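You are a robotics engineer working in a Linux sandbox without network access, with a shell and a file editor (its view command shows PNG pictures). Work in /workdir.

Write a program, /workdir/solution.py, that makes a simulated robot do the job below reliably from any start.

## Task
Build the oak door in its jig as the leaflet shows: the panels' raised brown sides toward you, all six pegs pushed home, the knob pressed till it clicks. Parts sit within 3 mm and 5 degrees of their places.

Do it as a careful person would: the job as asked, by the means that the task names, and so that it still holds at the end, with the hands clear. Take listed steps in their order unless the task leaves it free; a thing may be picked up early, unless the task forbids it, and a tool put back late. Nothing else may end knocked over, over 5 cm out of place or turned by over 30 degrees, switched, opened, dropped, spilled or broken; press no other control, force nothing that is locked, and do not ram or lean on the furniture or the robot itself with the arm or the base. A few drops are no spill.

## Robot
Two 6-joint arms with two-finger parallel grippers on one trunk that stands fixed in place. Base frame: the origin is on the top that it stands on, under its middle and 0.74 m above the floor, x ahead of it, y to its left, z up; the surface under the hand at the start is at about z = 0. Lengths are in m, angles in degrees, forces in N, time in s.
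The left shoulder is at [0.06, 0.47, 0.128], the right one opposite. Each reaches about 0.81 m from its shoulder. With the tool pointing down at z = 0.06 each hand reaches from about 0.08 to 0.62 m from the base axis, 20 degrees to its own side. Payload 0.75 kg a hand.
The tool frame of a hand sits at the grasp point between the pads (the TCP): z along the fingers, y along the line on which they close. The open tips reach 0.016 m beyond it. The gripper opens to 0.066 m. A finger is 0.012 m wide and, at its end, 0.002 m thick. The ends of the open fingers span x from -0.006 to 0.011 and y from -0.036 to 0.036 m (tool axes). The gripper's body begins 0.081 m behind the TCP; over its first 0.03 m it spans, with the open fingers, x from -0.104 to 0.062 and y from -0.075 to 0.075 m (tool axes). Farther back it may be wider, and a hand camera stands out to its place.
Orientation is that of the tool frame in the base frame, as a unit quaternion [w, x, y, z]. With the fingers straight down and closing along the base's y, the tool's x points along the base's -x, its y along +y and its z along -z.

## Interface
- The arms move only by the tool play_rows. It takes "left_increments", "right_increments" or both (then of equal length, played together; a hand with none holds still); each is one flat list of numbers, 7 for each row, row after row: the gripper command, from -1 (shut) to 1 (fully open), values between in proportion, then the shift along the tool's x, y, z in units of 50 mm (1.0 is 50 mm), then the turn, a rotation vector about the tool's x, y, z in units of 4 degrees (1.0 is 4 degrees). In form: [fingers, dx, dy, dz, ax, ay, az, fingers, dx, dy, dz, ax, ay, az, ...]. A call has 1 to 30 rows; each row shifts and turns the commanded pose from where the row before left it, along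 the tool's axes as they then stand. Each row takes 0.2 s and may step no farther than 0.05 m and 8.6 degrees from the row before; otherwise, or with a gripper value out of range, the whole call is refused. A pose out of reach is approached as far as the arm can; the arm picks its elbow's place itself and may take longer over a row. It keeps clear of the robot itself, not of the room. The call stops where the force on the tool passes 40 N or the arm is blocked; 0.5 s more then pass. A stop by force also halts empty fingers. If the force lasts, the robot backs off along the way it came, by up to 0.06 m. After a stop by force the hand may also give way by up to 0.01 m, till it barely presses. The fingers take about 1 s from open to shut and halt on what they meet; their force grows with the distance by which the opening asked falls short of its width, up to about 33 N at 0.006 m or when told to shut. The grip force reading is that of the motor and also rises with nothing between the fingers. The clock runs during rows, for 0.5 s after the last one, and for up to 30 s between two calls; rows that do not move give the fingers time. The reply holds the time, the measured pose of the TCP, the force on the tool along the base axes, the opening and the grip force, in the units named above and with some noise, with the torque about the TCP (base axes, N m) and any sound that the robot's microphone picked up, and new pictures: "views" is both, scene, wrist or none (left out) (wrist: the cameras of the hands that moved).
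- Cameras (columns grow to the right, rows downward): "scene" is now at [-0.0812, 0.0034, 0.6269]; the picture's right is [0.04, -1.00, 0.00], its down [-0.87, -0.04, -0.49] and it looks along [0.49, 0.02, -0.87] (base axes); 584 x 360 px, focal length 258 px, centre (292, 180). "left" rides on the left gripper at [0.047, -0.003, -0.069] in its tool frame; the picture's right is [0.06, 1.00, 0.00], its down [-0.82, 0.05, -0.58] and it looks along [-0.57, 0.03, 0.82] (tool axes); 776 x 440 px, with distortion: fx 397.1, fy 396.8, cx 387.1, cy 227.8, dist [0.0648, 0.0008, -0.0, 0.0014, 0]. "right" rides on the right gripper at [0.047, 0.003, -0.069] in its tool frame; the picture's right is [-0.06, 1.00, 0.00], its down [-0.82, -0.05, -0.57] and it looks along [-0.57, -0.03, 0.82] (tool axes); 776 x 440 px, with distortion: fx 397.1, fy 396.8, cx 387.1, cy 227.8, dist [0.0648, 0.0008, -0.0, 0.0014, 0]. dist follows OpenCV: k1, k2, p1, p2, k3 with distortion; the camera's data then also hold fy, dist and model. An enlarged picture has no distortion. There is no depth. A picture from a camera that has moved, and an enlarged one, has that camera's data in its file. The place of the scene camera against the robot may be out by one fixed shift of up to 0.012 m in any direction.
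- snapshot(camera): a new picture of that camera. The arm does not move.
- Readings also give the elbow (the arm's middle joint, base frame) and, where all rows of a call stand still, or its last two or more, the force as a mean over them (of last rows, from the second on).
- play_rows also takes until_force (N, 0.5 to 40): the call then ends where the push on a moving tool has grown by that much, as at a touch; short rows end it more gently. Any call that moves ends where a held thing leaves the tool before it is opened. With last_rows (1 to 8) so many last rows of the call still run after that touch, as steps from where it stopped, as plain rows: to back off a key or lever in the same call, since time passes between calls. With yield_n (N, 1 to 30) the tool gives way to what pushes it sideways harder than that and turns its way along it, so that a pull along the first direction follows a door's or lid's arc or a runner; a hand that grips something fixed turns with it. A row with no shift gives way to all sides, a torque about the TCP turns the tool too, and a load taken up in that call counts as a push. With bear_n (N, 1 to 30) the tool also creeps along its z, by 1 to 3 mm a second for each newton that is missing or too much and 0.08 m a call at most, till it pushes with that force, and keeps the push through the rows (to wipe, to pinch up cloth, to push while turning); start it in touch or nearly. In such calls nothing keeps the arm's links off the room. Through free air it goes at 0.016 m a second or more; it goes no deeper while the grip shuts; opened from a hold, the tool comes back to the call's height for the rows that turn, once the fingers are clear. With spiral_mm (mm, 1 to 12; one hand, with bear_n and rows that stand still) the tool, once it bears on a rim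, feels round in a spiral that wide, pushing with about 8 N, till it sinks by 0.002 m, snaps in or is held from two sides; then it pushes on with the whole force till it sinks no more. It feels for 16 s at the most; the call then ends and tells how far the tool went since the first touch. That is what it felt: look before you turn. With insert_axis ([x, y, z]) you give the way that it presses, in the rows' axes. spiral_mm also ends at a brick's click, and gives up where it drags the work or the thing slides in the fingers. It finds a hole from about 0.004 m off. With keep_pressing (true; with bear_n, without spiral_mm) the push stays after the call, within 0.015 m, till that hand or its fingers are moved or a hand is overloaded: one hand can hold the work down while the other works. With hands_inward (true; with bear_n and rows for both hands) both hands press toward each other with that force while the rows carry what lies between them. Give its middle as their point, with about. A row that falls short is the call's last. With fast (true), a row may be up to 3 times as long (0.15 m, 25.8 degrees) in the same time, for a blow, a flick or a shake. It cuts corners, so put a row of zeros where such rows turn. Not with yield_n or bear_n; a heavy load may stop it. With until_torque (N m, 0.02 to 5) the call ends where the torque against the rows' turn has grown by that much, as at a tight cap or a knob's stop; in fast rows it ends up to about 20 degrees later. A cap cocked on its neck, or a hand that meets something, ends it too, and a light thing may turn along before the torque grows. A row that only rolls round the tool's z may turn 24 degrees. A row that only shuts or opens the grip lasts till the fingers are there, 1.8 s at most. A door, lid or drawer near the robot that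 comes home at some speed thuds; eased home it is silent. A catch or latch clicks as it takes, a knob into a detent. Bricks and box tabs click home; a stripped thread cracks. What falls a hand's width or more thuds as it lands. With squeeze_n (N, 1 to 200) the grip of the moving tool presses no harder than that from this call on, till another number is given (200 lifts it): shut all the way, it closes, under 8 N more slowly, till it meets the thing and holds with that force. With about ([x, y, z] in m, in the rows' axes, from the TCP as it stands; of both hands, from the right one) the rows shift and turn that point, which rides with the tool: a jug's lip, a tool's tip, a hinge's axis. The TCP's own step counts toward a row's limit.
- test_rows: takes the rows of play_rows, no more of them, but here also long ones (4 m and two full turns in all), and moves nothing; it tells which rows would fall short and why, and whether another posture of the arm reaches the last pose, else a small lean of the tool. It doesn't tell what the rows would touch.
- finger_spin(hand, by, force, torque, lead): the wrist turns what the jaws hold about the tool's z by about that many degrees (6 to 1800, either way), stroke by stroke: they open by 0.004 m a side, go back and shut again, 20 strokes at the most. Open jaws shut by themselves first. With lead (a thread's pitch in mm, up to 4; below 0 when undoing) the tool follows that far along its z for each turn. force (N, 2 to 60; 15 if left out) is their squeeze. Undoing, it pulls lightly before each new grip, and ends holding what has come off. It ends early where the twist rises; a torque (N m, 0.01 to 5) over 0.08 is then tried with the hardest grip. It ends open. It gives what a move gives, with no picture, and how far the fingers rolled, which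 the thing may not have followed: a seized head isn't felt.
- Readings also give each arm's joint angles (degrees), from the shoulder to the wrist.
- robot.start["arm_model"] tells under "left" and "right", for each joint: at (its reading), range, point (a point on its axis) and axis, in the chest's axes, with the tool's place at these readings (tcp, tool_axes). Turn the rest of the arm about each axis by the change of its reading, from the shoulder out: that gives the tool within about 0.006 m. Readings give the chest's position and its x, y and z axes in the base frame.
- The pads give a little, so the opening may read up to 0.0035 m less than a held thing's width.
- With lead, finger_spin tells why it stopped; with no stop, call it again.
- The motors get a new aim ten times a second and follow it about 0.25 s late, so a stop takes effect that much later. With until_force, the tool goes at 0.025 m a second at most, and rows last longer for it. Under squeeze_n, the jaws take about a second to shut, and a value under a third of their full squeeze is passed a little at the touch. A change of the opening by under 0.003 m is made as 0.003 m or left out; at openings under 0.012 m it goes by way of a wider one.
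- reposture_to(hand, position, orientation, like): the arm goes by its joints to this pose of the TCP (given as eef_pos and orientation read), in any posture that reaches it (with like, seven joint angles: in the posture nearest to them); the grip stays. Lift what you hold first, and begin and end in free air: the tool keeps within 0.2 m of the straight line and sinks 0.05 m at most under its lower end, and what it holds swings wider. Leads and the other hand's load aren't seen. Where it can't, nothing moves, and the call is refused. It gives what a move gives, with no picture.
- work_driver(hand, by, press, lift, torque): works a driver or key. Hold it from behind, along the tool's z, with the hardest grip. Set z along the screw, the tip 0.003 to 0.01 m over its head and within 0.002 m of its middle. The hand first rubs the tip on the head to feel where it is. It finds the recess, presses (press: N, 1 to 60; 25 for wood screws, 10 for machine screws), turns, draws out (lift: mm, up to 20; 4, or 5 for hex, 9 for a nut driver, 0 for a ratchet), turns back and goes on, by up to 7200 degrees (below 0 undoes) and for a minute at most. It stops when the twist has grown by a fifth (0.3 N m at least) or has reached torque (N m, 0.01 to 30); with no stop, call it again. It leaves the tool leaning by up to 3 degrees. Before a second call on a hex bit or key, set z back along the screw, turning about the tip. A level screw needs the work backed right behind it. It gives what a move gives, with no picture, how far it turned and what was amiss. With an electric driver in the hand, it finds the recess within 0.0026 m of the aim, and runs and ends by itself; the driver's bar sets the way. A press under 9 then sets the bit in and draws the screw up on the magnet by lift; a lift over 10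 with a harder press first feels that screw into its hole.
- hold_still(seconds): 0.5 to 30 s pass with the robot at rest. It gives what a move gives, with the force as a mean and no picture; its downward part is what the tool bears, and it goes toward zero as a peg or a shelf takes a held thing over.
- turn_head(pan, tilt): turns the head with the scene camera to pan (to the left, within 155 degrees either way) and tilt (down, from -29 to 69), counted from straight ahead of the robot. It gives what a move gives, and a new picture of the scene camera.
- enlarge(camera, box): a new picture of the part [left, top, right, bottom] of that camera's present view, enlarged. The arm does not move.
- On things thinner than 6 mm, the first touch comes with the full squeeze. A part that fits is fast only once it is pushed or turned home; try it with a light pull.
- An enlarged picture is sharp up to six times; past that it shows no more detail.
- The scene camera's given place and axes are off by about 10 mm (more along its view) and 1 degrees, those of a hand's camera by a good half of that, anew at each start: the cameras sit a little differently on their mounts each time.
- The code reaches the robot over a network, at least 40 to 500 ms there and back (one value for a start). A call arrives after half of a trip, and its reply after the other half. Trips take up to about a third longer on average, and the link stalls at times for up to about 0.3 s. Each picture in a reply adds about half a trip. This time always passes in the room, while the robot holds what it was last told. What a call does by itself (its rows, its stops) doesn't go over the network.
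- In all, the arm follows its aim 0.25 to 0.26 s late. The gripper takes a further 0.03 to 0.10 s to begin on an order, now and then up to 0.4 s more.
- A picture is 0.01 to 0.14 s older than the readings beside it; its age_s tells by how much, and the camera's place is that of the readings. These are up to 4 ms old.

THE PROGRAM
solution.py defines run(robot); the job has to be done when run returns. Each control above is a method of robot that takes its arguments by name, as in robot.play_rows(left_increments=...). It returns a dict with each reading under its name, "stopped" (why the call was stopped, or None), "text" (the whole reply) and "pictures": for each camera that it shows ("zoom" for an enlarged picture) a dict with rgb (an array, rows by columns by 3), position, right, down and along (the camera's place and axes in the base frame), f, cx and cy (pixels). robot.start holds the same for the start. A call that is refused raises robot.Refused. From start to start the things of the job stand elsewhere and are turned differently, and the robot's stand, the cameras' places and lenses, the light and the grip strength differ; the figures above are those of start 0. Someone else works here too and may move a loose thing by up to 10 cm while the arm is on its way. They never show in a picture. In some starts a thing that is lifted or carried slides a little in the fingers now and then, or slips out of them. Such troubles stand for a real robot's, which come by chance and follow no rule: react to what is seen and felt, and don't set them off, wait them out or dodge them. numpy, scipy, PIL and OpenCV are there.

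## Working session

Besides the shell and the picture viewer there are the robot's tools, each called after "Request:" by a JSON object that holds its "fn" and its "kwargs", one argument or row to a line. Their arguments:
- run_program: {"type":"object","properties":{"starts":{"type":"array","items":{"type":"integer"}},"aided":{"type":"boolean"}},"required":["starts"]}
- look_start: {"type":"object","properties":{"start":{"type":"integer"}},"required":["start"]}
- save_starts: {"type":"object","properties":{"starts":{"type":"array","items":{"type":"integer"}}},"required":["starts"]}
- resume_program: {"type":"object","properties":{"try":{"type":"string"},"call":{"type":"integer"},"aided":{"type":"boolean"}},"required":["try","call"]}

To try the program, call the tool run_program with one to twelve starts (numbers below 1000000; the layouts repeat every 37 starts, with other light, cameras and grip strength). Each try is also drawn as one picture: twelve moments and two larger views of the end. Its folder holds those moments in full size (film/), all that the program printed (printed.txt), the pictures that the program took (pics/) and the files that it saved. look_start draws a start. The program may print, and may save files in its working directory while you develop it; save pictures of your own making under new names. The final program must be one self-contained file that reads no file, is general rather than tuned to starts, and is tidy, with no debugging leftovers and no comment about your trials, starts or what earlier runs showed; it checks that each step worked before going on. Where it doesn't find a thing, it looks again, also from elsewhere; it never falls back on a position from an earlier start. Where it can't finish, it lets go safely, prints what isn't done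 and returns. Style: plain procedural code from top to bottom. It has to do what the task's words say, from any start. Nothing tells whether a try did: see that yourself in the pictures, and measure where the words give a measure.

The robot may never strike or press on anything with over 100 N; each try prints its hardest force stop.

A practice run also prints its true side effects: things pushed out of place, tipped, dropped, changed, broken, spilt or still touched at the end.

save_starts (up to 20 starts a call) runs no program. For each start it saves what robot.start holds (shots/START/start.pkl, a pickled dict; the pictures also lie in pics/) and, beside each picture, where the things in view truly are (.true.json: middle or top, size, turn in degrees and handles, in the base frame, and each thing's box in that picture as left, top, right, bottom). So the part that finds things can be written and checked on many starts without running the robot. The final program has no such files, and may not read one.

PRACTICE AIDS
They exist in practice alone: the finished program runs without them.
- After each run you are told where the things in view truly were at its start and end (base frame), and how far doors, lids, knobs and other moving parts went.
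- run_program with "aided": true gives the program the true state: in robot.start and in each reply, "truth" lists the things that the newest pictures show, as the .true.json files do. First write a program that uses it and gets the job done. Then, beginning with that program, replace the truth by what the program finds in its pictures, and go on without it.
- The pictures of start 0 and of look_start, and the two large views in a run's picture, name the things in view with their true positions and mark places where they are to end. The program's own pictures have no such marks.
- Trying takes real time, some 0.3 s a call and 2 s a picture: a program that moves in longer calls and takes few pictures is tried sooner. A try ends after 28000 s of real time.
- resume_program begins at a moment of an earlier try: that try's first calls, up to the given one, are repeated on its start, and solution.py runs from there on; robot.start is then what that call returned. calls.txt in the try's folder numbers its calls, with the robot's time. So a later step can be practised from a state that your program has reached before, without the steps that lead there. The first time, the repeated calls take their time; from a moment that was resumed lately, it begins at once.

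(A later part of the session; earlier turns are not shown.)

```bash
cd /workdir; cat src/k_seek.py
```

```text
# ---------------------------------------------------------------- seeking a part that lies anywhere
# Tints are given against the table's: least and most brightness, and the two colour differences.

NOWHERE = pose((0, 0, -1))
HALF_TURNS = [pose(rotation=rot(axis * math.pi)) for axis in (EX, EY, EZ)]
TINTS = [(TABLE, -0.7, 0.3, 0, 0), (OAK, -0.35, 0.45, 0.27, -0.06), (OAK, 0.35, 0.9, 0.12, -0.13), (PINE, -0.3, 0.6, 0.26, 0.1),
         (PINE, 0.45, 0.8, 0.1, 0.08), (BOARD, -0.2, 0.4, 0.33, 0.16), (BURL, -0.25, 0.3, 0.43, 0.12),
         (WALNUT, -1.0, -0.25, 0.38, 0.1), (BRASS, -0.5, 0.5, 0.42, 0.33), (BLACK, -3, -0.6, 0.14, -0.09)]
WORK_LOW, WORK_HIGH = np.array([-0.06, -0.74, 0.0]), np.array([0.72, 0.74, 0.2])
LOOKS_LIKE = {"rail": (OAK,), "stile": (OAK,), "panel": (OAK, BURL, WALNUT, BOARD), "peg": (WALNUT, BURL), "knob": (BRASS,)}


def traces_in(view, things, kind):
    """Where the view shows the kind's colours, where the known things don't account for them, and the things' range."""
    width, height = view.size
    pixels = np.array(np.meshgrid(np.arange(1, width, 3), np.arange(1, height, 3))).transpose(1, 2, 0)
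    eye = place(view.camera)[:3, 3]
    rays = rays_through(view, pixels.reshape(-1, 2))
    reach, material, _, _ = cast(eye, rays, things + view.blockers)
    ground = eye + rays * reach[:, None]
    material = np.where(np.any((ground < WORK_LOW - 0.01) | (ground > WORK_HIGH + 0.2 * EZ), axis=1), PAPER, material)
    reach, material = (cv2.resize(a.reshape(pixels.shape[:2]).astype(np.float32), None, fx=3, fy=3,
                                  interpolation=cv2.INTER_NEAREST) for a in (reach, material))
    reach, material = (np.pad(a, ((0, 3), (0, 3)), "edge")[:height, :width] for a in (reach, material))
    logs = np.log(cv2.GaussianBlur(view.image, (0, 0), 1.0) + 6)
    tint = np.stack([logs.mean(2), logs[..., 0] - logs[..., 1], logs[..., 1] - logs[..., 2]], -1)
    green = (material == TABLE) & (tint[..., 1] < -0.02)
    tint -= np.median(tint[green], 0) if green.sum() > 500 else (4.87, -0.1, 0.16)
    misses = [(0.5 * (tint[..., 0] - np.clip(tint[..., 0], low, high))) ** 2 + (tint[..., 1] - u) ** 2 + (1.4 * (tint[..., 2] - v)) ** 2
              for _, low, high, u, v in TINTS]
    shown = np.isin(np.array([t[0] for t in TINTS])[np.argmin(misses, 0)], LOOKS_LIKE[kind]).astype(np.uint8)
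    shown = cv2.morphologyEx(shown, cv2.MORPH_OPEN, np.ones((3, 3), np.uint8))
    alike = np.isin(material, LOOKS_LIKE[kind] + (BLACK, PAPER) + (() if kind in ("rail", "stile") else (BOARD, BURL, BRASS)))
    fresh = shown & (1 - cv2.dilate(alike.astype(np.uint8), np.ones((9, 9), np.uint8)))
    closed = cv2.morphologyEx(shown, cv2.MORPH_CLOSE, np.ones((7, 7), np.uint8))
    edges = cv2.Canny(np.clip(logs.mean(2) * 45, 0, 255).astype(np.uint8), 6, 12, L2gradient=True)
    return Record(view=view, fresh=fresh, bare=misses[0] < 0.07 ** 2, reach=cv2.erode(reach, np.ones((5, 5), np.uint8)),
                  outside=cv2.distanceTransform(1 - closed, cv2.DIST_L2, 3), off_edge=cv2.distanceTransform(~edges, cv2.DIST_L2, 3))


def trace_values(traces, points):
    """For each point: how far the views put it outside the colours, how many show it fresh and how many show it at all."""
    against, fresh, shown = np.zeros((3, len(points)), np.float32)
    open_ones = np.arange(len(points))
    for t in traces:
        p = points[open_ones]
        pixels, depth = project(t.view, p)
        inside = np.flatnonzero(in_picture(t.view, pixels, depth))
        x, y = np.rint(pixels[inside]).astype(int).T
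        seen = norm_rows(p[inside] - place(t.view.camera)[:3, 3]) < t.reach[y, x] + 0.006
        k, x, y = open_ones[inside[seen]], x[seen], y[seen]
        against[k] += np.minimum(t.outside[y, x] * depth[inside[seen]] / t.view.f / 0.015, 1) * 0.6
        fresh[k] += t.fresh[y, x]
        shown[k] += 1
        open_ones = open_ones[against[open_ones] < 1]
    return np.minimum(against, 1), fresh * (against < 1), shown


def grid_points(low, high, step):
    axes = [np.arange(a + step / 2, b, step) for a, b in zip(low, high)]
    return np.stack(np.meshgrid(*axes, indexing="ij"), -1).reshape(-1, 3), np.array([len(a) for a in axes])


def lying_turns(part, random, count):
    """Random turns, half of them with one of the part's axes upright."""
    turns = Rotation.random(count, random_state=random).as_matrix()
    level = np.array([R for R in Rotation.create_group("O").as_matrix() if part.kind != "stile" or abs(R[2, 1]) < 0.5])
    spins = Rotation.from_rotvec(random.uniform(0, 2 * math.pi, (count // 2, 1)) * EZ).as_matrix()
    turns[:count // 2] = spins @ level[random.integers(len(level), size=count // 2)]
    return turns


def sharp_edges(part, random, count):
    """That many of the shape's edge points (by index) at which it has a true ridge."""
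    s, boxes = part.shape, boxes_of([thing("", part.shape, pose(EZ))])
    beside = [box_gaps(boxes, s.points + EZ + side * (s.first - s.second) * MM, 0.01) for side in (-1, 1)]
    ridges = (np.minimum(*beside) > 0) & ((s.first * s.second).sum(1) < 0.5) & ~s.is_hole
    return random.permutation(np.flatnonzero(ridges))[:count]


def edge_misses(part, ridges, traces, turns, middles):
    """For each pose: how far the ridges that face the views lie from the views' edges, from 0 to 1."""
    s, misses, count = part.shape, 1.0, 1.0
    points = (s.points[ridges] @ turns.transpose(0, 2, 1) + middles[:, None]).astype(np.float32)
    for t in traces:
        eye = place(t.view.camera)[:3, 3]
        sight = ((eye - middles)[:, None] @ turns)[:, 0]
        pixels, depth = project(t.view, points)
        x, y = np.moveaxis(np.clip(pixels + 0.5, 0, t.view.size - 1).astype(int), -1, 0)
        shown = (np.maximum(sight @ s.first[ridges].T, sight @ s.second[ridges].T) > 0) & in_picture(t.view, pixels, depth)
        shown &= norm_rows(points - eye) < t.reach[y, x] + 0.006
        misses = misses + (shown * np.minimum(t.off_edge[y, x] * depth / t.view.f / 0.005, 1)).sum(1)
        count = count + shown.sum(1)
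    return misses / count


def likely_poses(part, traces, things, low, high):
    """The distinct poses within the box at which the part best keeps inside the colours, and its ridges on edges."""
    size = norm(part.shape.high - part.shape.low)
    step = 0.004 if size > 0.1 else 0.002
    low, high = np.maximum(low - size / 2, WORK_LOW), np.minimum(high + size / 2, WORK_HIGH + 0.1 * EZ * (size > 0.3))
    grid, sides = grid_points(low, high, step)
    against, fresh, _ = trace_values(traces, grid)
    cost = against + 0.3 * np.exp(-fresh / 1.5)
    near = np.flatnonzero(against < 1)
    for chunk in np.array_split(near, 1 + len(near) // 4000):
        cost[chunk] += np.clip(-box_gaps(boxes_of(things), grid[chunk], 0.004) / 0.006, 0, 1) if len(chunk) else 0
    seeds = grid[(cost < 0.3) & (fresh >= min(2, fresh.max()))]
    if len(seeds) < 10:
        return []
    cost = np.pad(cost.reshape(sides), 1, constant_values=1.3)
    random = np.random.default_rng(3)
    points = surface_points(part.shape, size / 12)
    points = points[random.permutation(len(points))[:70]]
    points = points - np.sign(points) * 0.7 * MM
    ridges = sharp_edges(part, random, 0 if is_round(part) else 50)
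    clearest = sorted(traces, key=lambda t: values_at(t.view, t.fresh, seeds).sum())[-4:]

    def costs(turns, middles):
        at = ((points @ turns.transpose(0, 2, 1) + middles[:, None] - low) / step + 1).astype(int).clip(0, sides + 1)
        return cost[at[..., 0], at[..., 1], at[..., 2]].mean(1) + 0.25 * (edge_misses(part, ridges, clearest, turns, middles) - 1)

    turns, middles = lying_turns(part, random, 12000), seeds[random.integers(len(seeds), size=12000)]
    middles[:4000, 2] = -(part.skin @ turns[:4000, 2].T).min(0)
    found = []
    for group, flat, count in ((slice(4000), True, 3), (slice(4000, None), False, 8)):
        for T, misfit in best_poses(part, costs, turns[group], middles[group], flat, random):
            if misfit < (0.45 if is_round(part) else 0.35) and len(found) < count and all(apart(part, T, U) > size / 18 for U in found):
                found.append(T)
    return found


def best_poses(part, costs, turns, middles, flat, random):
    """Shake the poses toward lower costs, flat ones only along the table. Gives the best with their costs, in order."""
    extent, best = part.shape.high - part.shape.low, costs(turns, middles)
    for kept, rounds, shake in ((1500, 8, 0.05), (600, 20, 0.025), (200, 40, 0.012)):
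        order = np.argsort(best)[:kept // (1 + flat)]
        turns, middles, best = turns[order], middles[order], best[order]
        for _ in range(rounds):
            shift, spin = random.normal(size=(2, len(best), 3)) * shake * random.uniform(0.2, 1.2, (len(best), 1))
            spin = 2 * spin[:, :1] * turns[:, 2] if flat else spin * np.where(extent == extent.max(), 8, 2)
            tried = turns @ Rotation.from_rotvec(spin).as_matrix(), middles + shift * norm(extent) * (1, 1, not flat)
            now = costs(*tried)
            better = now < best
            turns[better], middles[better], best[better] = tried[0][better], tried[1][better], now[better]
    return [(pose(middles[k], turns[k]), best[k]) for k in np.argsort(best)]


def apart(part, A, B):
    """How far the corners of the part's box at one pose are from the nearest ones at the other."""
    corners = np.array(corners_of(*zip(part.shape.low, part.shape.high)))
    if is_round(part):
        return norm_rows(apply(A, corners * EX) - apply(B, corners * EX)).max()
    return norm_rows(apply(A, corners)[:, None] - apply(B, corners)).min(1).max()


def best_views(part, things, views, count, least=3):
    seen = [len(edge_samples(v, [part], things, 14).owner) for v in views]
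    return [views[k] for k in np.argsort(seen)[::-1][:count] if seen[k] >= least]


def judge(cell, part, T, views, traces):
    """Fit the part from that pose on. Gives the fit, with the pose and how well edges and colours bear it out."""
    extent = part.shape.high - part.shape.low
    spread = np.array([0, 8, 8]) if is_round(part) else np.where(extent == extent.max(), 10, 3)
    put(part, T)
    chosen = best_views(part, scene_of(cell), views, 4)
    fit(chosen, [part], scene_of(cell), [(part, slack(3, spread))], (14, 8), 4 if is_round(part) else 9)
    result = fit(chosen, [part], scene_of(cell), [(part, slack(2, spread / 2))], (4,), 3 if is_round(part) else 6)
    against, fresh, _ = trace_values([t for t in traces if any(t.view is v for v in chosen)], apply(place(part), part.skin * 0.9))
    ranges = [norm(place(view.camera)[:3, 3] - place(part)[:3, 3]) for view in chosen]
    result.pose, result.checked = place(part), len(chosen) >= 2 and (min(ranges) < 0.4 or not is_round(part))
    result.merit = (result.overall * min(1, result.total / (50 if is_round(part) else 150)) - against.mean()
                    - max(0, 0.6 - (fresh > 0).mean()))
    afloat = box_gaps(boxes_of([t for t in scene_of(cell) if t is not part]), apply(place(part), part.skin), 0.05).min()
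    if is_round(part):
        result.merit -= 0.3 * np.clip(afloat / 0.005 - 0.6, 0, 1)
    else:
        result.merit -= 0.4 * np.clip(afloat / 0.02 - 1.1, 0, 1) * (part.kind != "rail")
        result.merit += min(0, result.weakest - (0.7 if part.kind == "stile" else 0.4))
        result.merit += max(0, result.weakest - 0.7) * (abs(afloat) < 3 * MM and result.total > 250)
    return result


def seek(cell, part, views, traces, spot, guess):
    """The best fit of the part round that spot, or None. A guess is just tried, but for a rail it has to beat other poses."""
    others, poses = [t for t in scene_of(cell) if t is not part], [] if guess is None else [guess]
    if guess is None or part.kind == "rail":
        poses += likely_poses(part, traces, others, spot - (0.04, 0.04, 0.2), spot + (0.04, 0.04, 0.1))
    best = max((judge(cell, part, T, views, traces) for T in poses), key=lambda r: r.merit, default=None)
    if guess is None and best and best.overall > 0.4 and part.kind in ("stile", "panel"):
        for step in (22, 0, 12, 0, 7):
            slides = [pose((0, k * step * MM, 0)) for k in range(-6, 7) if k and best.weakest < 0.6]
            tried = [best] + [judge(cell, part, best.pose @ S, views, traces) for S in (slides if step else HALF_TURNS)]
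            best = max(tried, key=lambda r: r.total * (r.merit - best.merit + 0.3))
    return best


def peaks(heap, least, count):
    """The places of the highest heaps in a map of the table, as indices."""
    found = []
    for _ in range(count):
        soft = cv2.GaussianBlur(heap, (0, 0), 2.5)
        i, j = np.unravel_index(soft.argmax(), soft.shape)
        if soft[i, j] > least:
            found.append((i, j))
        heap[max(0, i - 9):i + 10, max(0, j - 9):j + 10] = 0
    return found


def on_table(traces, floor):
    """Which points of a grid at the table's height lie within the rows and columns in which bare table shows."""
    bare = np.any([values_at(t.view, t.bare, floor) for t in traces], 0)
    spans = [bare.mean(axis) > 0.12 for axis in (1, 0)]
    return np.outer(*[np.maximum.accumulate(s) & np.maximum.accumulate(s[::-1])[::-1] for s in spans])


def trace_spots(cell, part, traces):
    """Places near the table where fresh colour gathers, and places that no view shows; the largest first."""
    step = 0.008 if part.mass > 0.03 else 0.005
    grid, sides = grid_points(WORK_LOW, WORK_HIGH * (1, 1, 0.3), step)
    against, fresh, shown = (a.reshape(sides) for a in trace_values(traces, grid))
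    floor = grid.reshape(*sides, 3)[:, :, 1]
    boxes = boxes_of([t for t in scene_of(cell) if t is not part])
    vacant = np.array([box_gaps(boxes, row, 0.01) > 0.004 for row in floor])
    within = np.min([norm_rows(floor - arm.build.base[:3, 3]) for arm in cell.arms.values()], 0) < 0.62
    within &= on_table(traces, floor * (1, 1, 0))
    heap = ((against < 0.15) * np.minimum(fresh, 3)).max(2) * within
    hidden = (shown[:, :, 1] == 0) & vacant & within
    return ([floor[at] for at in peaks(heap.astype(np.float32), 0.12 if part.mass > 0.03 else 0.05, 6)],
            [floor[at] for at in peaks(hidden.astype(np.float32), 0.1, 30)])


def find_loose(cell, part, views, near=None, guesses=()):
    """Find the part anywhere, in these views and as many more as it takes. near: where it was last; guesses: likely poses."""
    looked = []
    guesses = [T for T in guesses if all(apart(part, T, place(other)) > 0.012 for other in cell.parts if other is not part)]
    for _ in range(14):
        traces = [traces_in(v, [t for t in scene_of(cell) if t is not part], part.kind) for v in views]
        spots, hidden = trace_spots(cell, part, traces)
        if near is not None:
            spots.sort(key=lambda spot: norm((spot - near)[:2]) > 0.2)
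            hidden.sort(key=lambda spot: norm((spot - near)[:2]))
        doubtful = []
        for T, spot in [(T, T[:3, 3]) for T in guesses] + [(None, spot) for spot in spots]:
            result = seek(cell, part, views, traces, spot, T)
            log("seek", part.name, spot / MM, result and (result.pose[:3, 3] / MM).round(), result and (round(result.merit, 2), round(result.weakest, 2), result.total, result.checked))
            if result and result.merit > (0.5 if is_round(part) else 0.62) and result.checked:
                put(part, result.pose)
                return True
            doubtful.append((-1 if not result else result.merit if result.checked or T is None else 0.3, len(doubtful), spot))
        put(part, NOWHERE)
        doubtful = [d for d in sorted(doubtful, reverse=True) if sum(norm(d[2] - p) < 0.05 for p in looked) < 1 + (d[0] > 0.3)]
        hidden = [spot for spot in hidden if all(norm(spot - p) > 0.05 for p in looked)]
        places = [d[2] for d in doubtful if d[0] > 0.1] + hidden[:1] + [d[2] for d in doubtful]
        if not places:
            break
        looked.append(places[0])
        views += look_round(cell, places[0] + np.array(corners_of((-0.04, 0, 0.04), (-0.04, 0, 0.04), [0.002])), views, 2)
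    return False


def lip_samples(view, trial, things):
    """The samples of a twice grooved rail, and for each narrow side those that lie on its groove's lips, well apart."""
    trial.shape = RAILS[-1, 1]
    samples = edge_samples(view, [trial], things, 4)
    own = trial.shape.points[samples.index]
    mirrored = project(view, apply(place(trial), own * (-1, 1, 1)))[0]
    lips = np.abs(((mirrored - samples.pixels) * samples.across).sum(1)) > 4.5
    lips &= (np.abs(np.abs(own[:, 0]) - 3.8 * MM) < 1e-5) & (np.abs(own[:, 2]) < 58 * MM)
    return samples, [lips & (own[:, 1] * side > 22 * MM) for side in (-1, 1)]


def groove_signs(cell, rail, view):
    """For each narrow side of the rail: how strongly the view speaks for a groove (up to 1) or against one."""
    trial = thing(rail.name, rail.shape, place(rail))
    things = [t for t in scene_of(cell) if t is not rail] + [trial]
    if max(lips.sum() for lips in lip_samples(view, trial, things)[1]) < 15:
        return np.zeros(2)
    trial.shape = RAILS[()]
    fit([view], [trial], things, [(trial, slack(2, (1.5, 1.5, 5)))], (36, 14))
    if fit([view], [trial], things, [(trial, slack(1, (1, 1, 3)))], (8, 4), 6).overall < 0.7:
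        return np.zeros(2)
    samples, sides = lip_samples(view, trial, things)
    samples.faint[:] = True
    score, offset = edge_profiles(samples, 4)
    shown = (score * (np.abs(offset) < 1.6)).max(1)
    return np.array([min(lips.sum() / 80, 1) * np.clip((shown[lips].mean() - 0.23) / 0.12, -1, 1) if lips.any() else 0
                     for lips in sides])


def read_grooves(cell, views):
    """Give each rail that isn't seated its grooves, looking closely at its narrow sides till each groove has been seen."""
    rails, tried = [rail for rail in cell.rails if not (rail.done or rail.sure)], []
    doubles = 1 - sum(len(rail.grooves) == 2 for rail in cell.rails if rail.done or rail.sure)
    cases = [case for case in itertools.product(((-1,), (1,), (-1, 1)), repeat=len(rails))
             if sum(len(grooves) == 2 for grooves in case) == doubles]
    sides = list(itertools.product(range(len(rails)), (-1, 1)))
    signs = np.array([[1 if side in case[k] else -1 for k, side in sides] for case in cases])
    odds = np.ravel([sum(groove_signs(cell, rail, view) for view in views) for rail in rails])
    while rails:
        merits = signs @ odds.clip(-1, 1.5)
        best = int(merits.argmax())
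        doubtful = (odds < 0.9) * (signs[best] > 0) | np.any(signs[merits > merits[best] - 1.2] != signs[best], 0)
        for k, rail in enumerate(rails):
            rail.grooves, rail.shape, rail.sure = cases[best][k], RAILS[cases[best][k]], not doubtful.any()
        log("grooves", odds, cases[best], doubtful * 1)
        doubts = [(tried.count(i) + abs(odds[i]) - 0.3 * signs[best, i], i) for i, (k, side) in enumerate(sides)
                  if doubtful[i] and place(rails[k])[2, 1] * side > -0.5 and tried.count(i) < 2]
        if not doubts:
            return
        tried.append(min(doubts)[1])
        k, side = sides[tried[-1]]
        face = apply(place(rails[k]), corners_of((-0.004, 0.004), [0.024 * side], np.linspace(-0.05, 0.05, 5)))
        for view in look_round(cell, face, views, 1, place(rails[k])[:3, 1] * side):
            odds[2 * k:2 * k + 2] += groove_signs(cell, rails[k], view)
            views.append(view)
```

```bash
cd /workdir; cat src/m_take.py src/n_seat.py
```

```text
# ---------------------------------------------------------------- taking a part and carrying it

def fit_part(cell, part, views, spread):
    """Fit the part near where it is thought to be. Gives how well the views then bear it out, from 0 to 1."""
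    size = norm(part.shape.high - part.shape.low)
    before = part.local
    spread = spread * ((1, 1, 1, 0, 1, 1) if is_round(part) else 1)
    swing = spread[:3].max() + spread[3:].max() * min(size, 0.12) / 4
    reach = int(np.clip(max(2 * swing * v.f / norm(place(v.camera)[:3, 3] - place(part)[:3, 3]) for v in views), 8, 70))
    result = fit(views, [part], scene_of(cell), [(part, spread)], (reach, 20, 8, 4) if reach > 36 else (reach, 8, 4),
                 3 if is_round(part) else 6)
    log("  fit", part.name, round(result.overall, 2), round(result.weakest, 2), result.total, mm(gap(before, part.local)), "sd", mm(np.sqrt(np.diag(result.covariance))))
    return min(result.overall, 0.35 + result.weakest) if result.total >= 20 else 0.0


def slid_fit(cell, part, views, local, spread):
    """A stile's long edges fit wherever it is along its length. Gives the best fit with it slid that way, and its pose."""
    fits = []
    for y in (-48, -36, -24, -12, 12, 24, 36, 48):
        part.local = local @ pose((0, y * MM, 0))
        fit_part(cell, part, views, slack((0.5, 5, 0.5), 0.3))
        fits.append((fit_part(cell, part, views, spread), part.local))
    return max(fits, key=lambda fitted: fitted[0])


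def locate(cell, part, views, close, wide):
    """Fit the part within the close spread and, where that doesn't convince, the wide one. Unless made out, it stays put."""
    before = part.local
    best = fit_part(cell, part, views, close), part.local
    if best[0] < (0.5 if is_round(part) else 0.6):
        part.local = before
        fit_part(cell, part, views, wide)
        second = fit_part(cell, part, views, close), part.local
        best = second if second[0] > best[0] + 0.08 else best
    if part.kind == "stile" and 0.35 < best[0] < 0.75:
        slid = slid_fit(cell, part, views, best[1], close)
        best = slid if slid[0] > max(best[0] + 0.15, 0.7) else best
    part.local = best[1] if best[0] > 0.42 else before
    return best[0] > 0.42


def best_fit(cell, part, views, starts, spread, least=0.42):
    """Fit the part from each of the poses on, and keep the best. Unless made out, it stays put."""
    best = least, place(part), False
    for T in starts:
        if best[0] < 0.88:
            put(part, T)
            best = max(best, (fit_part(cell, part, views, spread), place(part), True), key=lambda fitted: fitted[0])
    put(part, best[1])
    return best[2]


def refit(cell, part, views, shift, turn):
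    """Locate a resting part, which is least likely to be off in height."""
    upright = np.abs(place(part)[2, :3]) > 0.9
    return locate(cell, part, views, *[slack(np.where(upright, shift / 3, shift) * k, turn * k) for k in (1, 2.5)])


def hold_slack(arm, shift, turn):
    """How far the load may have moved in the fingers: hardly along their line, and mostly round it."""
    along = np.arange(3) == arm.hold.closing
    return slack(np.where(along, min(shift / 2.5, 0.8), shift), np.where(along, turn, min(turn / 2.5, 1.6)))


def unload(arm, lost):
    part, arm.load = arm.load, None
    if part and part.parent is arm.tool:
        attach(part, None)
        part.lost, part.rest = lost, part.rest if lost else place(part)


def holds(arm):
    return abs(arm.opening - arm.hold.width + 1.0 * MM) < 4.5 * MM


def check_hold(arm):
    if arm.load and not holds(arm):
        name = arm.load.name
        unload(arm, True)
        raise Setback("the %s is not between the fingers" % name)


def head_zoom(part):
    return {"stile": 2.0, "rail": 3.3, "panel": 3.0}.get(part.kind, 6.0)


def sight_load(cell, arm, mates=None, shift=2.0, turn=4.0, nose=None):
    """Find the load in the hand; with mates, as it lies against them and the fixtures, and most closely at its nose."""
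    check_hold(arm)
    part, views = arm.load, [look(cell, arm)]
    if not is_round(part):
        views.append(head_look(cell, place(part)[:3, 3] - 0.04 * EZ, head_zoom(part)) if nose is None
                     else head_look(cell, nose, 1.5 * head_zoom(part)))
    seen = locate(cell, part, views, hold_slack(arm, shift, turn), hold_slack(arm, 7, 14))
    if seen and mates is not None:
        W = arm.wrist.local
        free = [(arm.wrist, slack(0.6, 0.15)), (part, hold_slack(arm, 0.8, 1.5))]
        fit(views, [part] + mates + cell.fixtures, scene_of(cell), free, (5, 4), 5)
        T = place(part)
        log("  wrist", mm(gap(W, arm.wrist.local)))
        arm.wrist.local = W
        put(part, T)
    snap(views, cell)
    return seen


def search_hand(cell, arm):
    """Find a load that has swung far round in the fingers."""
    part, T = arm.load, place(arm.load)
    views = [look(cell, arm), head_look(cell, place(arm.tool)[:3, 3], head_zoom(part))]
    starts = [turned_about(T, apply(T, arm.hold.middle), place(arm.tool)[:3, 1] * side * angle * DEG)
              for angle in range(15, 130, 15) for side in (-1, 1)]
    seen = best_fit(cell, part, views, starts, hold_slack(arm, 3, 8), 0.6)
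    snap(views, cell)
    log("SEARCH hand", seen, mm(gap(T, place(part))))
    return seen


def shut_on(cell, arm, part, g):
    set_fingers(cell, arm, 0)
    log("  shut", arm.opening / MM)
    arm.hold = g
    if not holds(arm):
        part.lost = holder_of(cell, part) is None
        let_go(cell, arm, part, g.opening)
        raise Setback("the fingers don't get hold of the %s" % part.name)
    T = inv(place(arm.tool)) @ place(part)
    line = T[:3, g.closing] * np.sign(T[1, g.closing])
    middle = apply(T, g.middle)
    T = shifted(turned_about(T, middle, np.cross(line, EY)), -middle[1] * EY)
    arm.load, part.parent, part.local, part.steady = part, arm.tool, T, False


def reach_in(cell, arm, part, g, likeness):
    """Bring the open fingers round the part, looking at it on the way."""
    arm.grip, expected = 2 * g.opening / OPEN - 1, place(part)
    goal = posture(arm.build, backed(expected @ likeness @ g.pose, stand_off(part)))
    if goal is None:
        raise Setback("the %s is out of reach" % part.name)
    travel_to(cell, arm, goal)
    for back in (stand_off(part), 0.02, 0):
        if back < stand_off(part):
            T = backed(place(part) @ likeness @ g.pose, back)
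            slide(cell, arm, T, free=back > 0)
            home_in(cell, arm, T, apply(T, TIP), miss_weights(0.04), 1.5 * MM, 2)
        views = [look(cell, arm)]
        if part.kind in ("panel", "stile"):
            views.append(head_look(cell, place(part)[:3, 3], head_zoom(part)))
        seen = refit(cell, part, views, *((2.5, 2.5) if back == stand_off(part) else (1.0, 1.0)))
        astray = norm(gap(place(arm.tool), backed(place(part) @ likeness @ g.pose, back))[:3]) > (0.012 if back else 0.004)
        if astray or not seen:
            snap(views, cell)
            part.lost = not seen and holder_of(cell, part) is None
            if apart(part, expected, place(part)) < 0.005:
                arm.barred.append(arm.q)
            slide(cell, arm, backed(place(arm.tool), stand_off(part) - back), free=False)
            raise Setback("the fingers don't find the %s where it was" % part.name)
    snap(views, cell)
    log("  at grip", mm(gap(place(arm.tool), place(part) @ likeness @ g.pose)))


def take(cell, arm, part, g, likeness, share=1.0):
    """Grip the part and bring it that share of its way out; where it won't come, put it back."""
    part.rest = place(part)
    reach_in(cell, arm, part, g, likeness)
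    put(part, place(part) @ likeness)
    shift = way_out(cell, part) * share
    shut_on(cell, arm, part, g)
    begin, short = place(arm.tool), 0.0
    for _ in range(2):
        short = slide(cell, arm, shifted(begin, shift), 0.008, free=False, boost=short)
        if (shift - gap(begin, place(arm.tool))[:3]) @ unit(shift) < (8 if shift[2] > 0.01 else 4) * MM:
            return sight_load(cell, arm)
    arm.barred.append(arm.q)
    slide(cell, arm, begin, 0.006, free=False)
    let_go(cell, arm, part)
    raise Setback("the %s won't come out" % part.name)


def draw_forward(cell, part, plan):
    """Draw a peg partly out of its rack, where the plan has no safe grip for it. Tells whether that was done."""
    if part.kind != "peg" or holder_of(cell, part) or (plan and plan.take.merit > -1):
        return False
    shift, part.grips = way_out(cell, part), GRIPS["peg"] + PEG_END_GRIPS
    found = [(taking, arm, part.grips[k]) for arm in cell.arms.values() if norm(shift * (1, 1, 0)) > 0.024
             for k, taking in takings(cell, arm, part, place(part), 0.38 * shift, range(len(part.grips))).items()
             if plan is None or taking.merit > plan.take.merit + 0.5]
    if found:
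        taking, arm, g = max(found, key=lambda choice: choice[0].merit)
        log("PLAN draw", part.name, taking.merit, g.middle / MM)
        take(cell, arm, part, g, taking.likeness, 0.38)
        let_go(cell, arm, part)
        refit(cell, part, [look(cell, arm)], 2, 3)
    return bool(found)


def tool_for(arm, P):
    """The tool's pose at which its load is at P."""
    return P @ inv(arm.load.local)


def carry_to(cell, arm, P, mates=None):
    part, before = arm.load, arm.load.local
    goal = posture(arm.build, tool_for(arm, P))
    if goal is None:
        raise Setback("the %s can't be brought to its place with this hold" % part.name)
    travel_to(cell, arm, goal)
    if not sight_load(cell, arm, mates):
        raise Setback("the %s can't be made out in the hand" % part.name)
    if norm(gap(before, part.local)[3:]) > 12 * DEG:
        raise Setback("the %s has turned in the fingers" % part.name)


def let_go(cell, arm, part, opening=None):
    """Open the fingers, just a little unless told otherwise, and draw them back."""
    set_fingers(cell, arm, opening or min(arm.hold.opening, arm.hold.width + 0.01))
    unload(arm, False)
    slide(cell, arm, backed(place(arm.tool), stand_off(part) * 0.7), free=False)


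def lay_down(cell, arm, P):
    part = arm.load
    carry_to(cell, arm, shifted(P, 0.025 * EZ))
    slide(cell, arm, tool_for(arm, shifted(P, 0.004 * EZ)), 0.008)
    slide(cell, arm, tool_for(arm, shifted(P, -0.001 * EZ)), 0.003, free=False)
    let_go(cell, arm, part)
    put(part, P)
    view = look(cell, arm)
    part.lost = not refit(cell, part, [view], 3, 5)
    snap([view], cell)


def set_down(cell, arm):
    """Put the load on a free piece of the table, as flat as its hold allows, and leave it to be found again."""
    part, space, choices = arm.load, space_for(cell, arm, opening=arm.hold.opening), []
    faces = [rot_y(angle * DEG) @ part.local[:3, :3] for angle in range(120, 241, 15)]
    for room in (0.02, 0.045):
        for seat in table_seats(cell, part, 150, faces, room):
            T = tool_for(arm, seat.poses[0])
            T[2, 3] = max(T[2, 3] + 0.003, TIP[2] + 0.005)
            merit = approach_merit(arm, space, T, 0.04, 0.04 * EZ)
            if merit is not None:
                choices.append((merit + room / 0.02 - 3 * norm(T[:2, 3] - (0.25, 0)) - seat.poses[0][2, 3] / 0.015, T))
    if not choices:
        raise Setback("there is no free place for the %s" % part.name)
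    T = max(choices, key=lambda choice: choice[0])[1]
    log("PLAN set down", part.name, T[:3, 3] / MM)
    travel_to(cell, arm, posture(arm.build, backed(T, 0.04)))
    try:
        slide(cell, arm, backed(T, -0.002), 0.004, free=False)
    finally:
        let_go(cell, arm, part, arm.hold.opening)
        part.lost = True


def pass_on(cell, giver, plan):
    part, taker = giver.load, other_arm(cell, giver)
    carry_to(cell, giver, plan.meeting)
    reach_in(cell, taker, part, plan.second, np.eye(4))
    shut_on(cell, taker, part, plan.second)
    set_fingers(cell, giver, giver.hold.opening)
    giver.load = None
    slide(cell, giver, backed(place(giver.tool), stand_off(part)), free=False)
    park(cell, giver)
    sight_load(cell, taker)


def best_plan(cell, part, seats):
    """The best way to get the part toward a seat: straight there, or by way of the table or the other hand."""
    takes, puts = direct_plans(cell, part, seats)
    (merit, k), hand = max(((best_pair(takes[hand], puts[hand]), hand) for hand in HANDS), key=lambda pair: pair[0][0])
    plans = []
    if k is not None:
        plans.append(Record(merit=merit + 2, arm=cell.arms[hand], grip=part.grips[k], take=takes[hand][k], put=puts[hand][k], meeting=None))
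    if merit < max([p.merit for found in puts.values() for p in found.values()], default=0) - 1.2:
        plans.append(None if part.kind == "panel" else table_plan(cell, part, takes, puts))
        plans.append(passing_plan(cell, part, takes, puts) if part.kind in ("panel", "stile") else None)
    return max((p for p in plans if p), key=lambda p: p.merit, default=None)


def carry_out(cell, part, plan):
    """Gives the arm that then holds the part, if it is not laid down."""
    log("PLAN", part.name, plan.arm.hand, plan.put.seat.name, plan.meeting is not None, plan.merit, "grip", plan.grip.closing, plan.grip.middle / MM, "tool z", (plan.put.pose @ plan.grip.pose)[:3, 2])
    if plan.arm.load is not part:
        take(cell, plan.arm, part, plan.grip, plan.take.likeness)
    if plan.meeting is not None:
        pass_on(cell, plan.arm, plan)
    elif plan.put.seat.name == "table":
        lay_down(cell, plan.arm, plan.put.pose)
    return holder_of(cell, part)


def park_free_arms(cell):
    for arm in cell.arms.values():
        if arm.load is None:
            park(cell, arm)


# ---------------------------------------------------------------- putting a part into its seat

def nose_of(part, P, axis):
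    """The middle of the part's leading end."""
    return P[:3, 3] + axis * (part.skin @ P[:3, :3].T @ axis).max()


def way_left(part, seat, P):
    return float((P[:3, 3] - place(part)[:3, 3]) @ seat.axis)


def most_left(part, seat, P):
    """The way that the part's farthest point has left to go."""
    return float(((apply(P, part.skin) - apply(place(part), part.skin)) @ seat.axis).max())


def seat_weights(part, seat):
    return miss_weights({"stile": 0.12, "panel": 0.06}.get(part.kind, 0.04), seat.axis)


def line_up(cell, arm, seat, P, left):
    """Bring the load onto the line into its seat, that far from home."""
    part, start = arm.load, shifted(P, -seat.axis * left)
    nose, farther = nose_of(part, start, seat.axis), way_left(part, seat, P) - left
    via = tool_for(arm, shifted(start, -seat.axis * (farther - 0.003))) if farther > 0.006 else None
    slide(cell, arm, tool_for(arm, start), 0.008, via is not None, via)
    sight_load(cell, arm, seat.mates, 1.0, 2.0, nose)
    if left > seat.depth:
        home_in(cell, arm, tool_for(arm, start), nose, seat_weights(part, seat), 0.8 * MM, 3)
    log(" lined up", mm(gap(start, place(arm.load))))


def sink(cell, arm, seat, P):
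    """Step the load toward home till it is there, or two steps in a row hardly gain."""
    part, boost = arm.load, None
    for _ in range(40):
        left = way_left(part, seat, P)
        step = min(0.004 if seat.depth - left < 0.012 else 0.011 if part.kind == "panel" else 0.006, left + 0.002)
        aim = shifted(P, seat.axis * (step - left))
        q = step_toward(arm, tool_for(arm, aim), nose_of(part, aim, seat.axis), seat_weights(part, seat))
        short = follow(cell, arm, [q], 0.006, False, 0.0 if boost is None else boost)
        check_hold(arm)
        gain = left - way_left(part, seat, P)
        log(" sink", (left - gain) / MM, mm(gap(P, place(part))), "F", arm.force)
        if left - gain < 0.5 * MM or (gain < 0.3 * step and (boost is not None or left - gain < 2.5 * MM)):
            break
        boost = short if gain < 0.3 * step else None
    relax(cell, arm)


def drooped(P, seat, left):
    """How a peg hangs in its hole with that way left to go."""
    return shifted(turned_about(shifted(P, -seat.axis * left), P[:3, 3], -EY * (1.5 * DEG + 7 * left)), -0.3 * MM * EZ)


def seated_fit(cell, part, views):
    """Look how a part that is let go lies in its seat. Gives the way that it has left to go, or None."""
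    seat, P = part.seat, part.home
    along, step = np.abs(seat.axis @ P[:3, :3]) > 0.9, gap(P, place(part))
    starts = [nudged(P, step * k) for k in np.linspace(0, 1, int(np.clip(most_left(part, seat, P) / 0.004 + 1.3, 1, 5)))]
    if is_round(part):
        starts = [drooped(P, seat, left * MM) for left in sorted((0, 4, 8, 12, 16), key=lambda left: abs(left * MM + step[:3] @ seat.axis))]
    seen = best_fit(cell, part, views, starts, slack(np.where(along, 2.5, 0.8), 2.0 if is_round(part) else 1.2))
    snap(views, cell)
    log(" seated", part.name, seen, mm(gap(P, place(part))))
    return (way_left if is_round(part) else most_left)(part, seat, P) if seen else None


def seat_views(cell, arm, part):
    return [look(cell, arm), head_look(cell, part.home[:3, 3], head_zoom(part))]


def ease_home(cell, arm, seat, P):
    """Lower a part that slides home; where it binds, loosen the fingers so that its own weight sets it right."""
    part, g = arm.load, arm.hold
    left = hover = seat.depth + (4 if part.kind == "panel" else 2.5) * MM
    asides = iter((0, 0, 2, -2, 0, 4, -4, 0))
    for attempt in range(8):
        if left == hover:
            aim = shifted(P, P[:3, 0] * next(asides) * MM)
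        line_up(cell, arm, seat, aim, left)
        sink(cell, arm, seat, aim)
        sight_load(cell, arm, seat.mates, 1.5, 3.0)
        left = most_left(part, seat, P)
        off = norm(np.cross(nose_of(part, place(part), seat.axis) - nose_of(part, P, seat.axis), seat.axis))
        log(" stopped", left / MM, off / MM)
        if left < seat.caught and off < 5 * MM:
            set_fingers(cell, arm, g.width + 0.003)
            unload(arm, False)
            left = seated_fit(cell, part, seat_views(cell, arm, part))
            if left is None or left < 2 * MM:
                return
            shut_on(cell, arm, part, g)
        left = hover if left > seat.depth - 0.012 or attempt % 3 == 2 else left + 0.006
    raise Setback("the %s won't go home" % part.name)


def left_in_hole(cell, arm, seat, P):
    """The way that a peg or the knob in the hand has left into its hole, and how far the door leans under it."""
    stile, views = seat.mates[0], [wrist_view(cell, arm)]
    above = head_look(cell, place(stile)[:3, 3], head_zoom(stile))
    upright, foot = place(stile), apply(door_axes(cell), 0.015 * EZ)
    starts = [turned_about(upright, foot, EY * lean / 0.155) for lean in np.arange(1.12 * seat.play, -MM, -0.0044)]
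    put(stile, starts[0])
    best_fit(cell, stile, views + [above], starts, slack((2.5, 0.5, 0.3), (0.1, 1.0, 0.8)))
    locate(cell, arm.load, views, hold_slack(arm, 1.5, 3), hold_slack(arm, 5, 10))
    snap(views + [above], cell)
    leaning = place(stile) @ inv(upright) @ P
    put(stile, upright)
    log(" in hole", mm(gap(leaning, place(arm.load))), "lean", mm(gap(P, leaning)))
    aside = norm(np.cross(gap(leaning, place(arm.load))[:3], seat.axis))
    return way_left(arm.load, seat, leaning) + 3 * max(0.0, aside - 4 * MM), gap(P, leaning)[:3] @ seat.axis


def feed_load(cell, arm, seat, P, most, feel=False):
    """Feed the load toward P with up to that force, and the door with it as far as it leans."""
    goal = shifted(P, seat.axis * (seat.play + 2 * MM))
    aim = cell, arm, tool_for(arm, goal), nose_of(arm.load, goal, seat.axis), seat.axis
    if feel:
        feel_round(*aim)
    feed(*aim, most)
    check_hold(arm)


def start_in_hole(cell, arm, seat, P):
    """Feed a peg or the knob into its hole, feeling round for it if need be, and let the door come upright again."""
    part = arm.load
    for aside, up in ((0, 0), (0, 1.6), (0, -1.6), (0, 0), (1.6, 0.5), (-1.6, 0.5), (0, 3), (0, -3)):
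        aim = shifted(P, (0, aside * MM, up * MM + 0.11 * seat.play))
        aim = turned_about(aim, aim[:3, 3] + 0.6 * seat.depth * seat.axis, EY * 3 * seat.play)
        line_up(cell, arm, seat, aim, seat.depth + 2.5 * MM)
        for feel in (False, True):
            feed_load(cell, arm, seat, aim, (3 if part is cell.knob else 9) + 3 * feel, feel)
            left, lean = left_in_hole(cell, arm, seat, P)
            if left < seat.caught or (part is cell.knob and cell.clicks):
                if part is cell.knob and not cell.clicks:
                    feed_load(cell, arm, seat, aim, 24)
                slide(cell, arm, shifted(place(arm.tool), -seat.axis * 0.8 * lean), 0.003, free=False)
                return
    raise Setback("the %s won't go into its hole" % part.name)


def check_home(cell, arm, part):
    """Look whether a part that is let go is home. The knob is when it has clicked."""
    left = seated_fit(cell, part, seat_views(cell, arm, part))
    near = left is not None and left < (2.5 if not is_round(part) else 2.0 if part.pokes else 1.0) * MM
    part.done = part.steady = cell.clicks > 0 if part is cell.knob else near
    part.lost = left is None and not part.done


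def enter_seat(cell, arm, seat, P):
    """Take the load to its seat, put it in and let go; failing that, draw it out again."""
    part = arm.load
    part.seat, part.home, part.pokes, cell.clicks = seat, P, 0, 0
    carry_to(cell, arm, shifted(P, -seat.axis * seat.clear), seat.mates)
    try:
        (start_in_hole if is_round(part) else ease_home)(cell, arm, seat, P)
    except Setback:
        check_hold(arm)
        if not (part is cell.knob and cell.clicks):
            if arm.load:
                slide(cell, arm, shifted(place(arm.tool), -seat.axis * (seat.clear - way_left(part, seat, P))), 0.008, free=False)
            raise
    let_go(cell, arm, part)
    check_home(cell, arm, part)
    if not (part.done or is_round(part)):
        raise Setback("the %s is not home" % part.name)


def caught_in_hole(cell, part):
    if not is_round(part) or part.home is None or holder_of(cell, part):
        return False
    off = gap(place(part), part.home)[:3]
    return norm(np.cross(off, part.seat.axis)) < 5 * MM and off @ part.seat.axis < part.seat.caught + 4 * MM


def press_home(cell, part, poke):
    """Push a peg or the knob home with the shut fingertips, harder at each try."""
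    arm, seat = poke.arm, part.seat
    before, beyond = -seat.axis * (max(0.0, way_left(part, seat, part.home)) + 0.008), seat.axis * (seat.play + 3 * MM)
    part.pokes += 1
    set_fingers(cell, arm, 0)
    travel_to(cell, arm, posture(arm.build, shifted(poke.pose, -0.025 * seat.axis)))
    look(cell, arm)
    slide(cell, arm, shifted(poke.pose, before), 0.006)
    home_in(cell, arm, shifted(poke.pose, before), poke.point + before, miss_weights(0.02, seat.axis), 1.2 * MM, 3)
    feed(cell, arm, shifted(poke.pose, beyond), poke.point + beyond, seat.axis, (24 if part is cell.knob else 12) + 6 * part.pokes)
    slide(cell, arm, shifted(poke.pose, -0.025 * seat.axis), 0.004, free=False)
    set_fingers(cell, arm, 0.02)
    check_home(cell, arm, part)


def lift_bars(cell):
    """Allow again the postures at which a move has failed. Tells whether there were any."""
    count = sum(len(arm.barred) for arm in cell.arms.values())
    for arm in cell.arms.values():
        arm.barred.clear()
    return count > 0


def seat_part(cell, part, seats):
    for _ in range(8):
        park_free_arms(cell)
        if part.lost:
            raise Setback("the %s has moved" % part.name)
        poke = best_poke(cell, part) if caught_in_hole(cell, part) and part.pokes < 4 else None
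        plan = None if poke else best_plan(cell, part, seats)
        if poke:
            press_home(cell, part, poke)
        elif draw_forward(cell, part, plan):
            continue
        elif plan:
            arm = carry_out(cell, part, plan)
            if arm:
                enter_seat(cell, arm, plan.put.seat, plan.put.pose)
        elif lift_bars(cell):
            continue
        elif holder_of(cell, part):
            set_down(cell, holder_of(cell, part))
        else:
            break
        if part.done:
            return
    part.misses += 1
    raise Setback("no hand can bring the %s to its place" % part.name)
```

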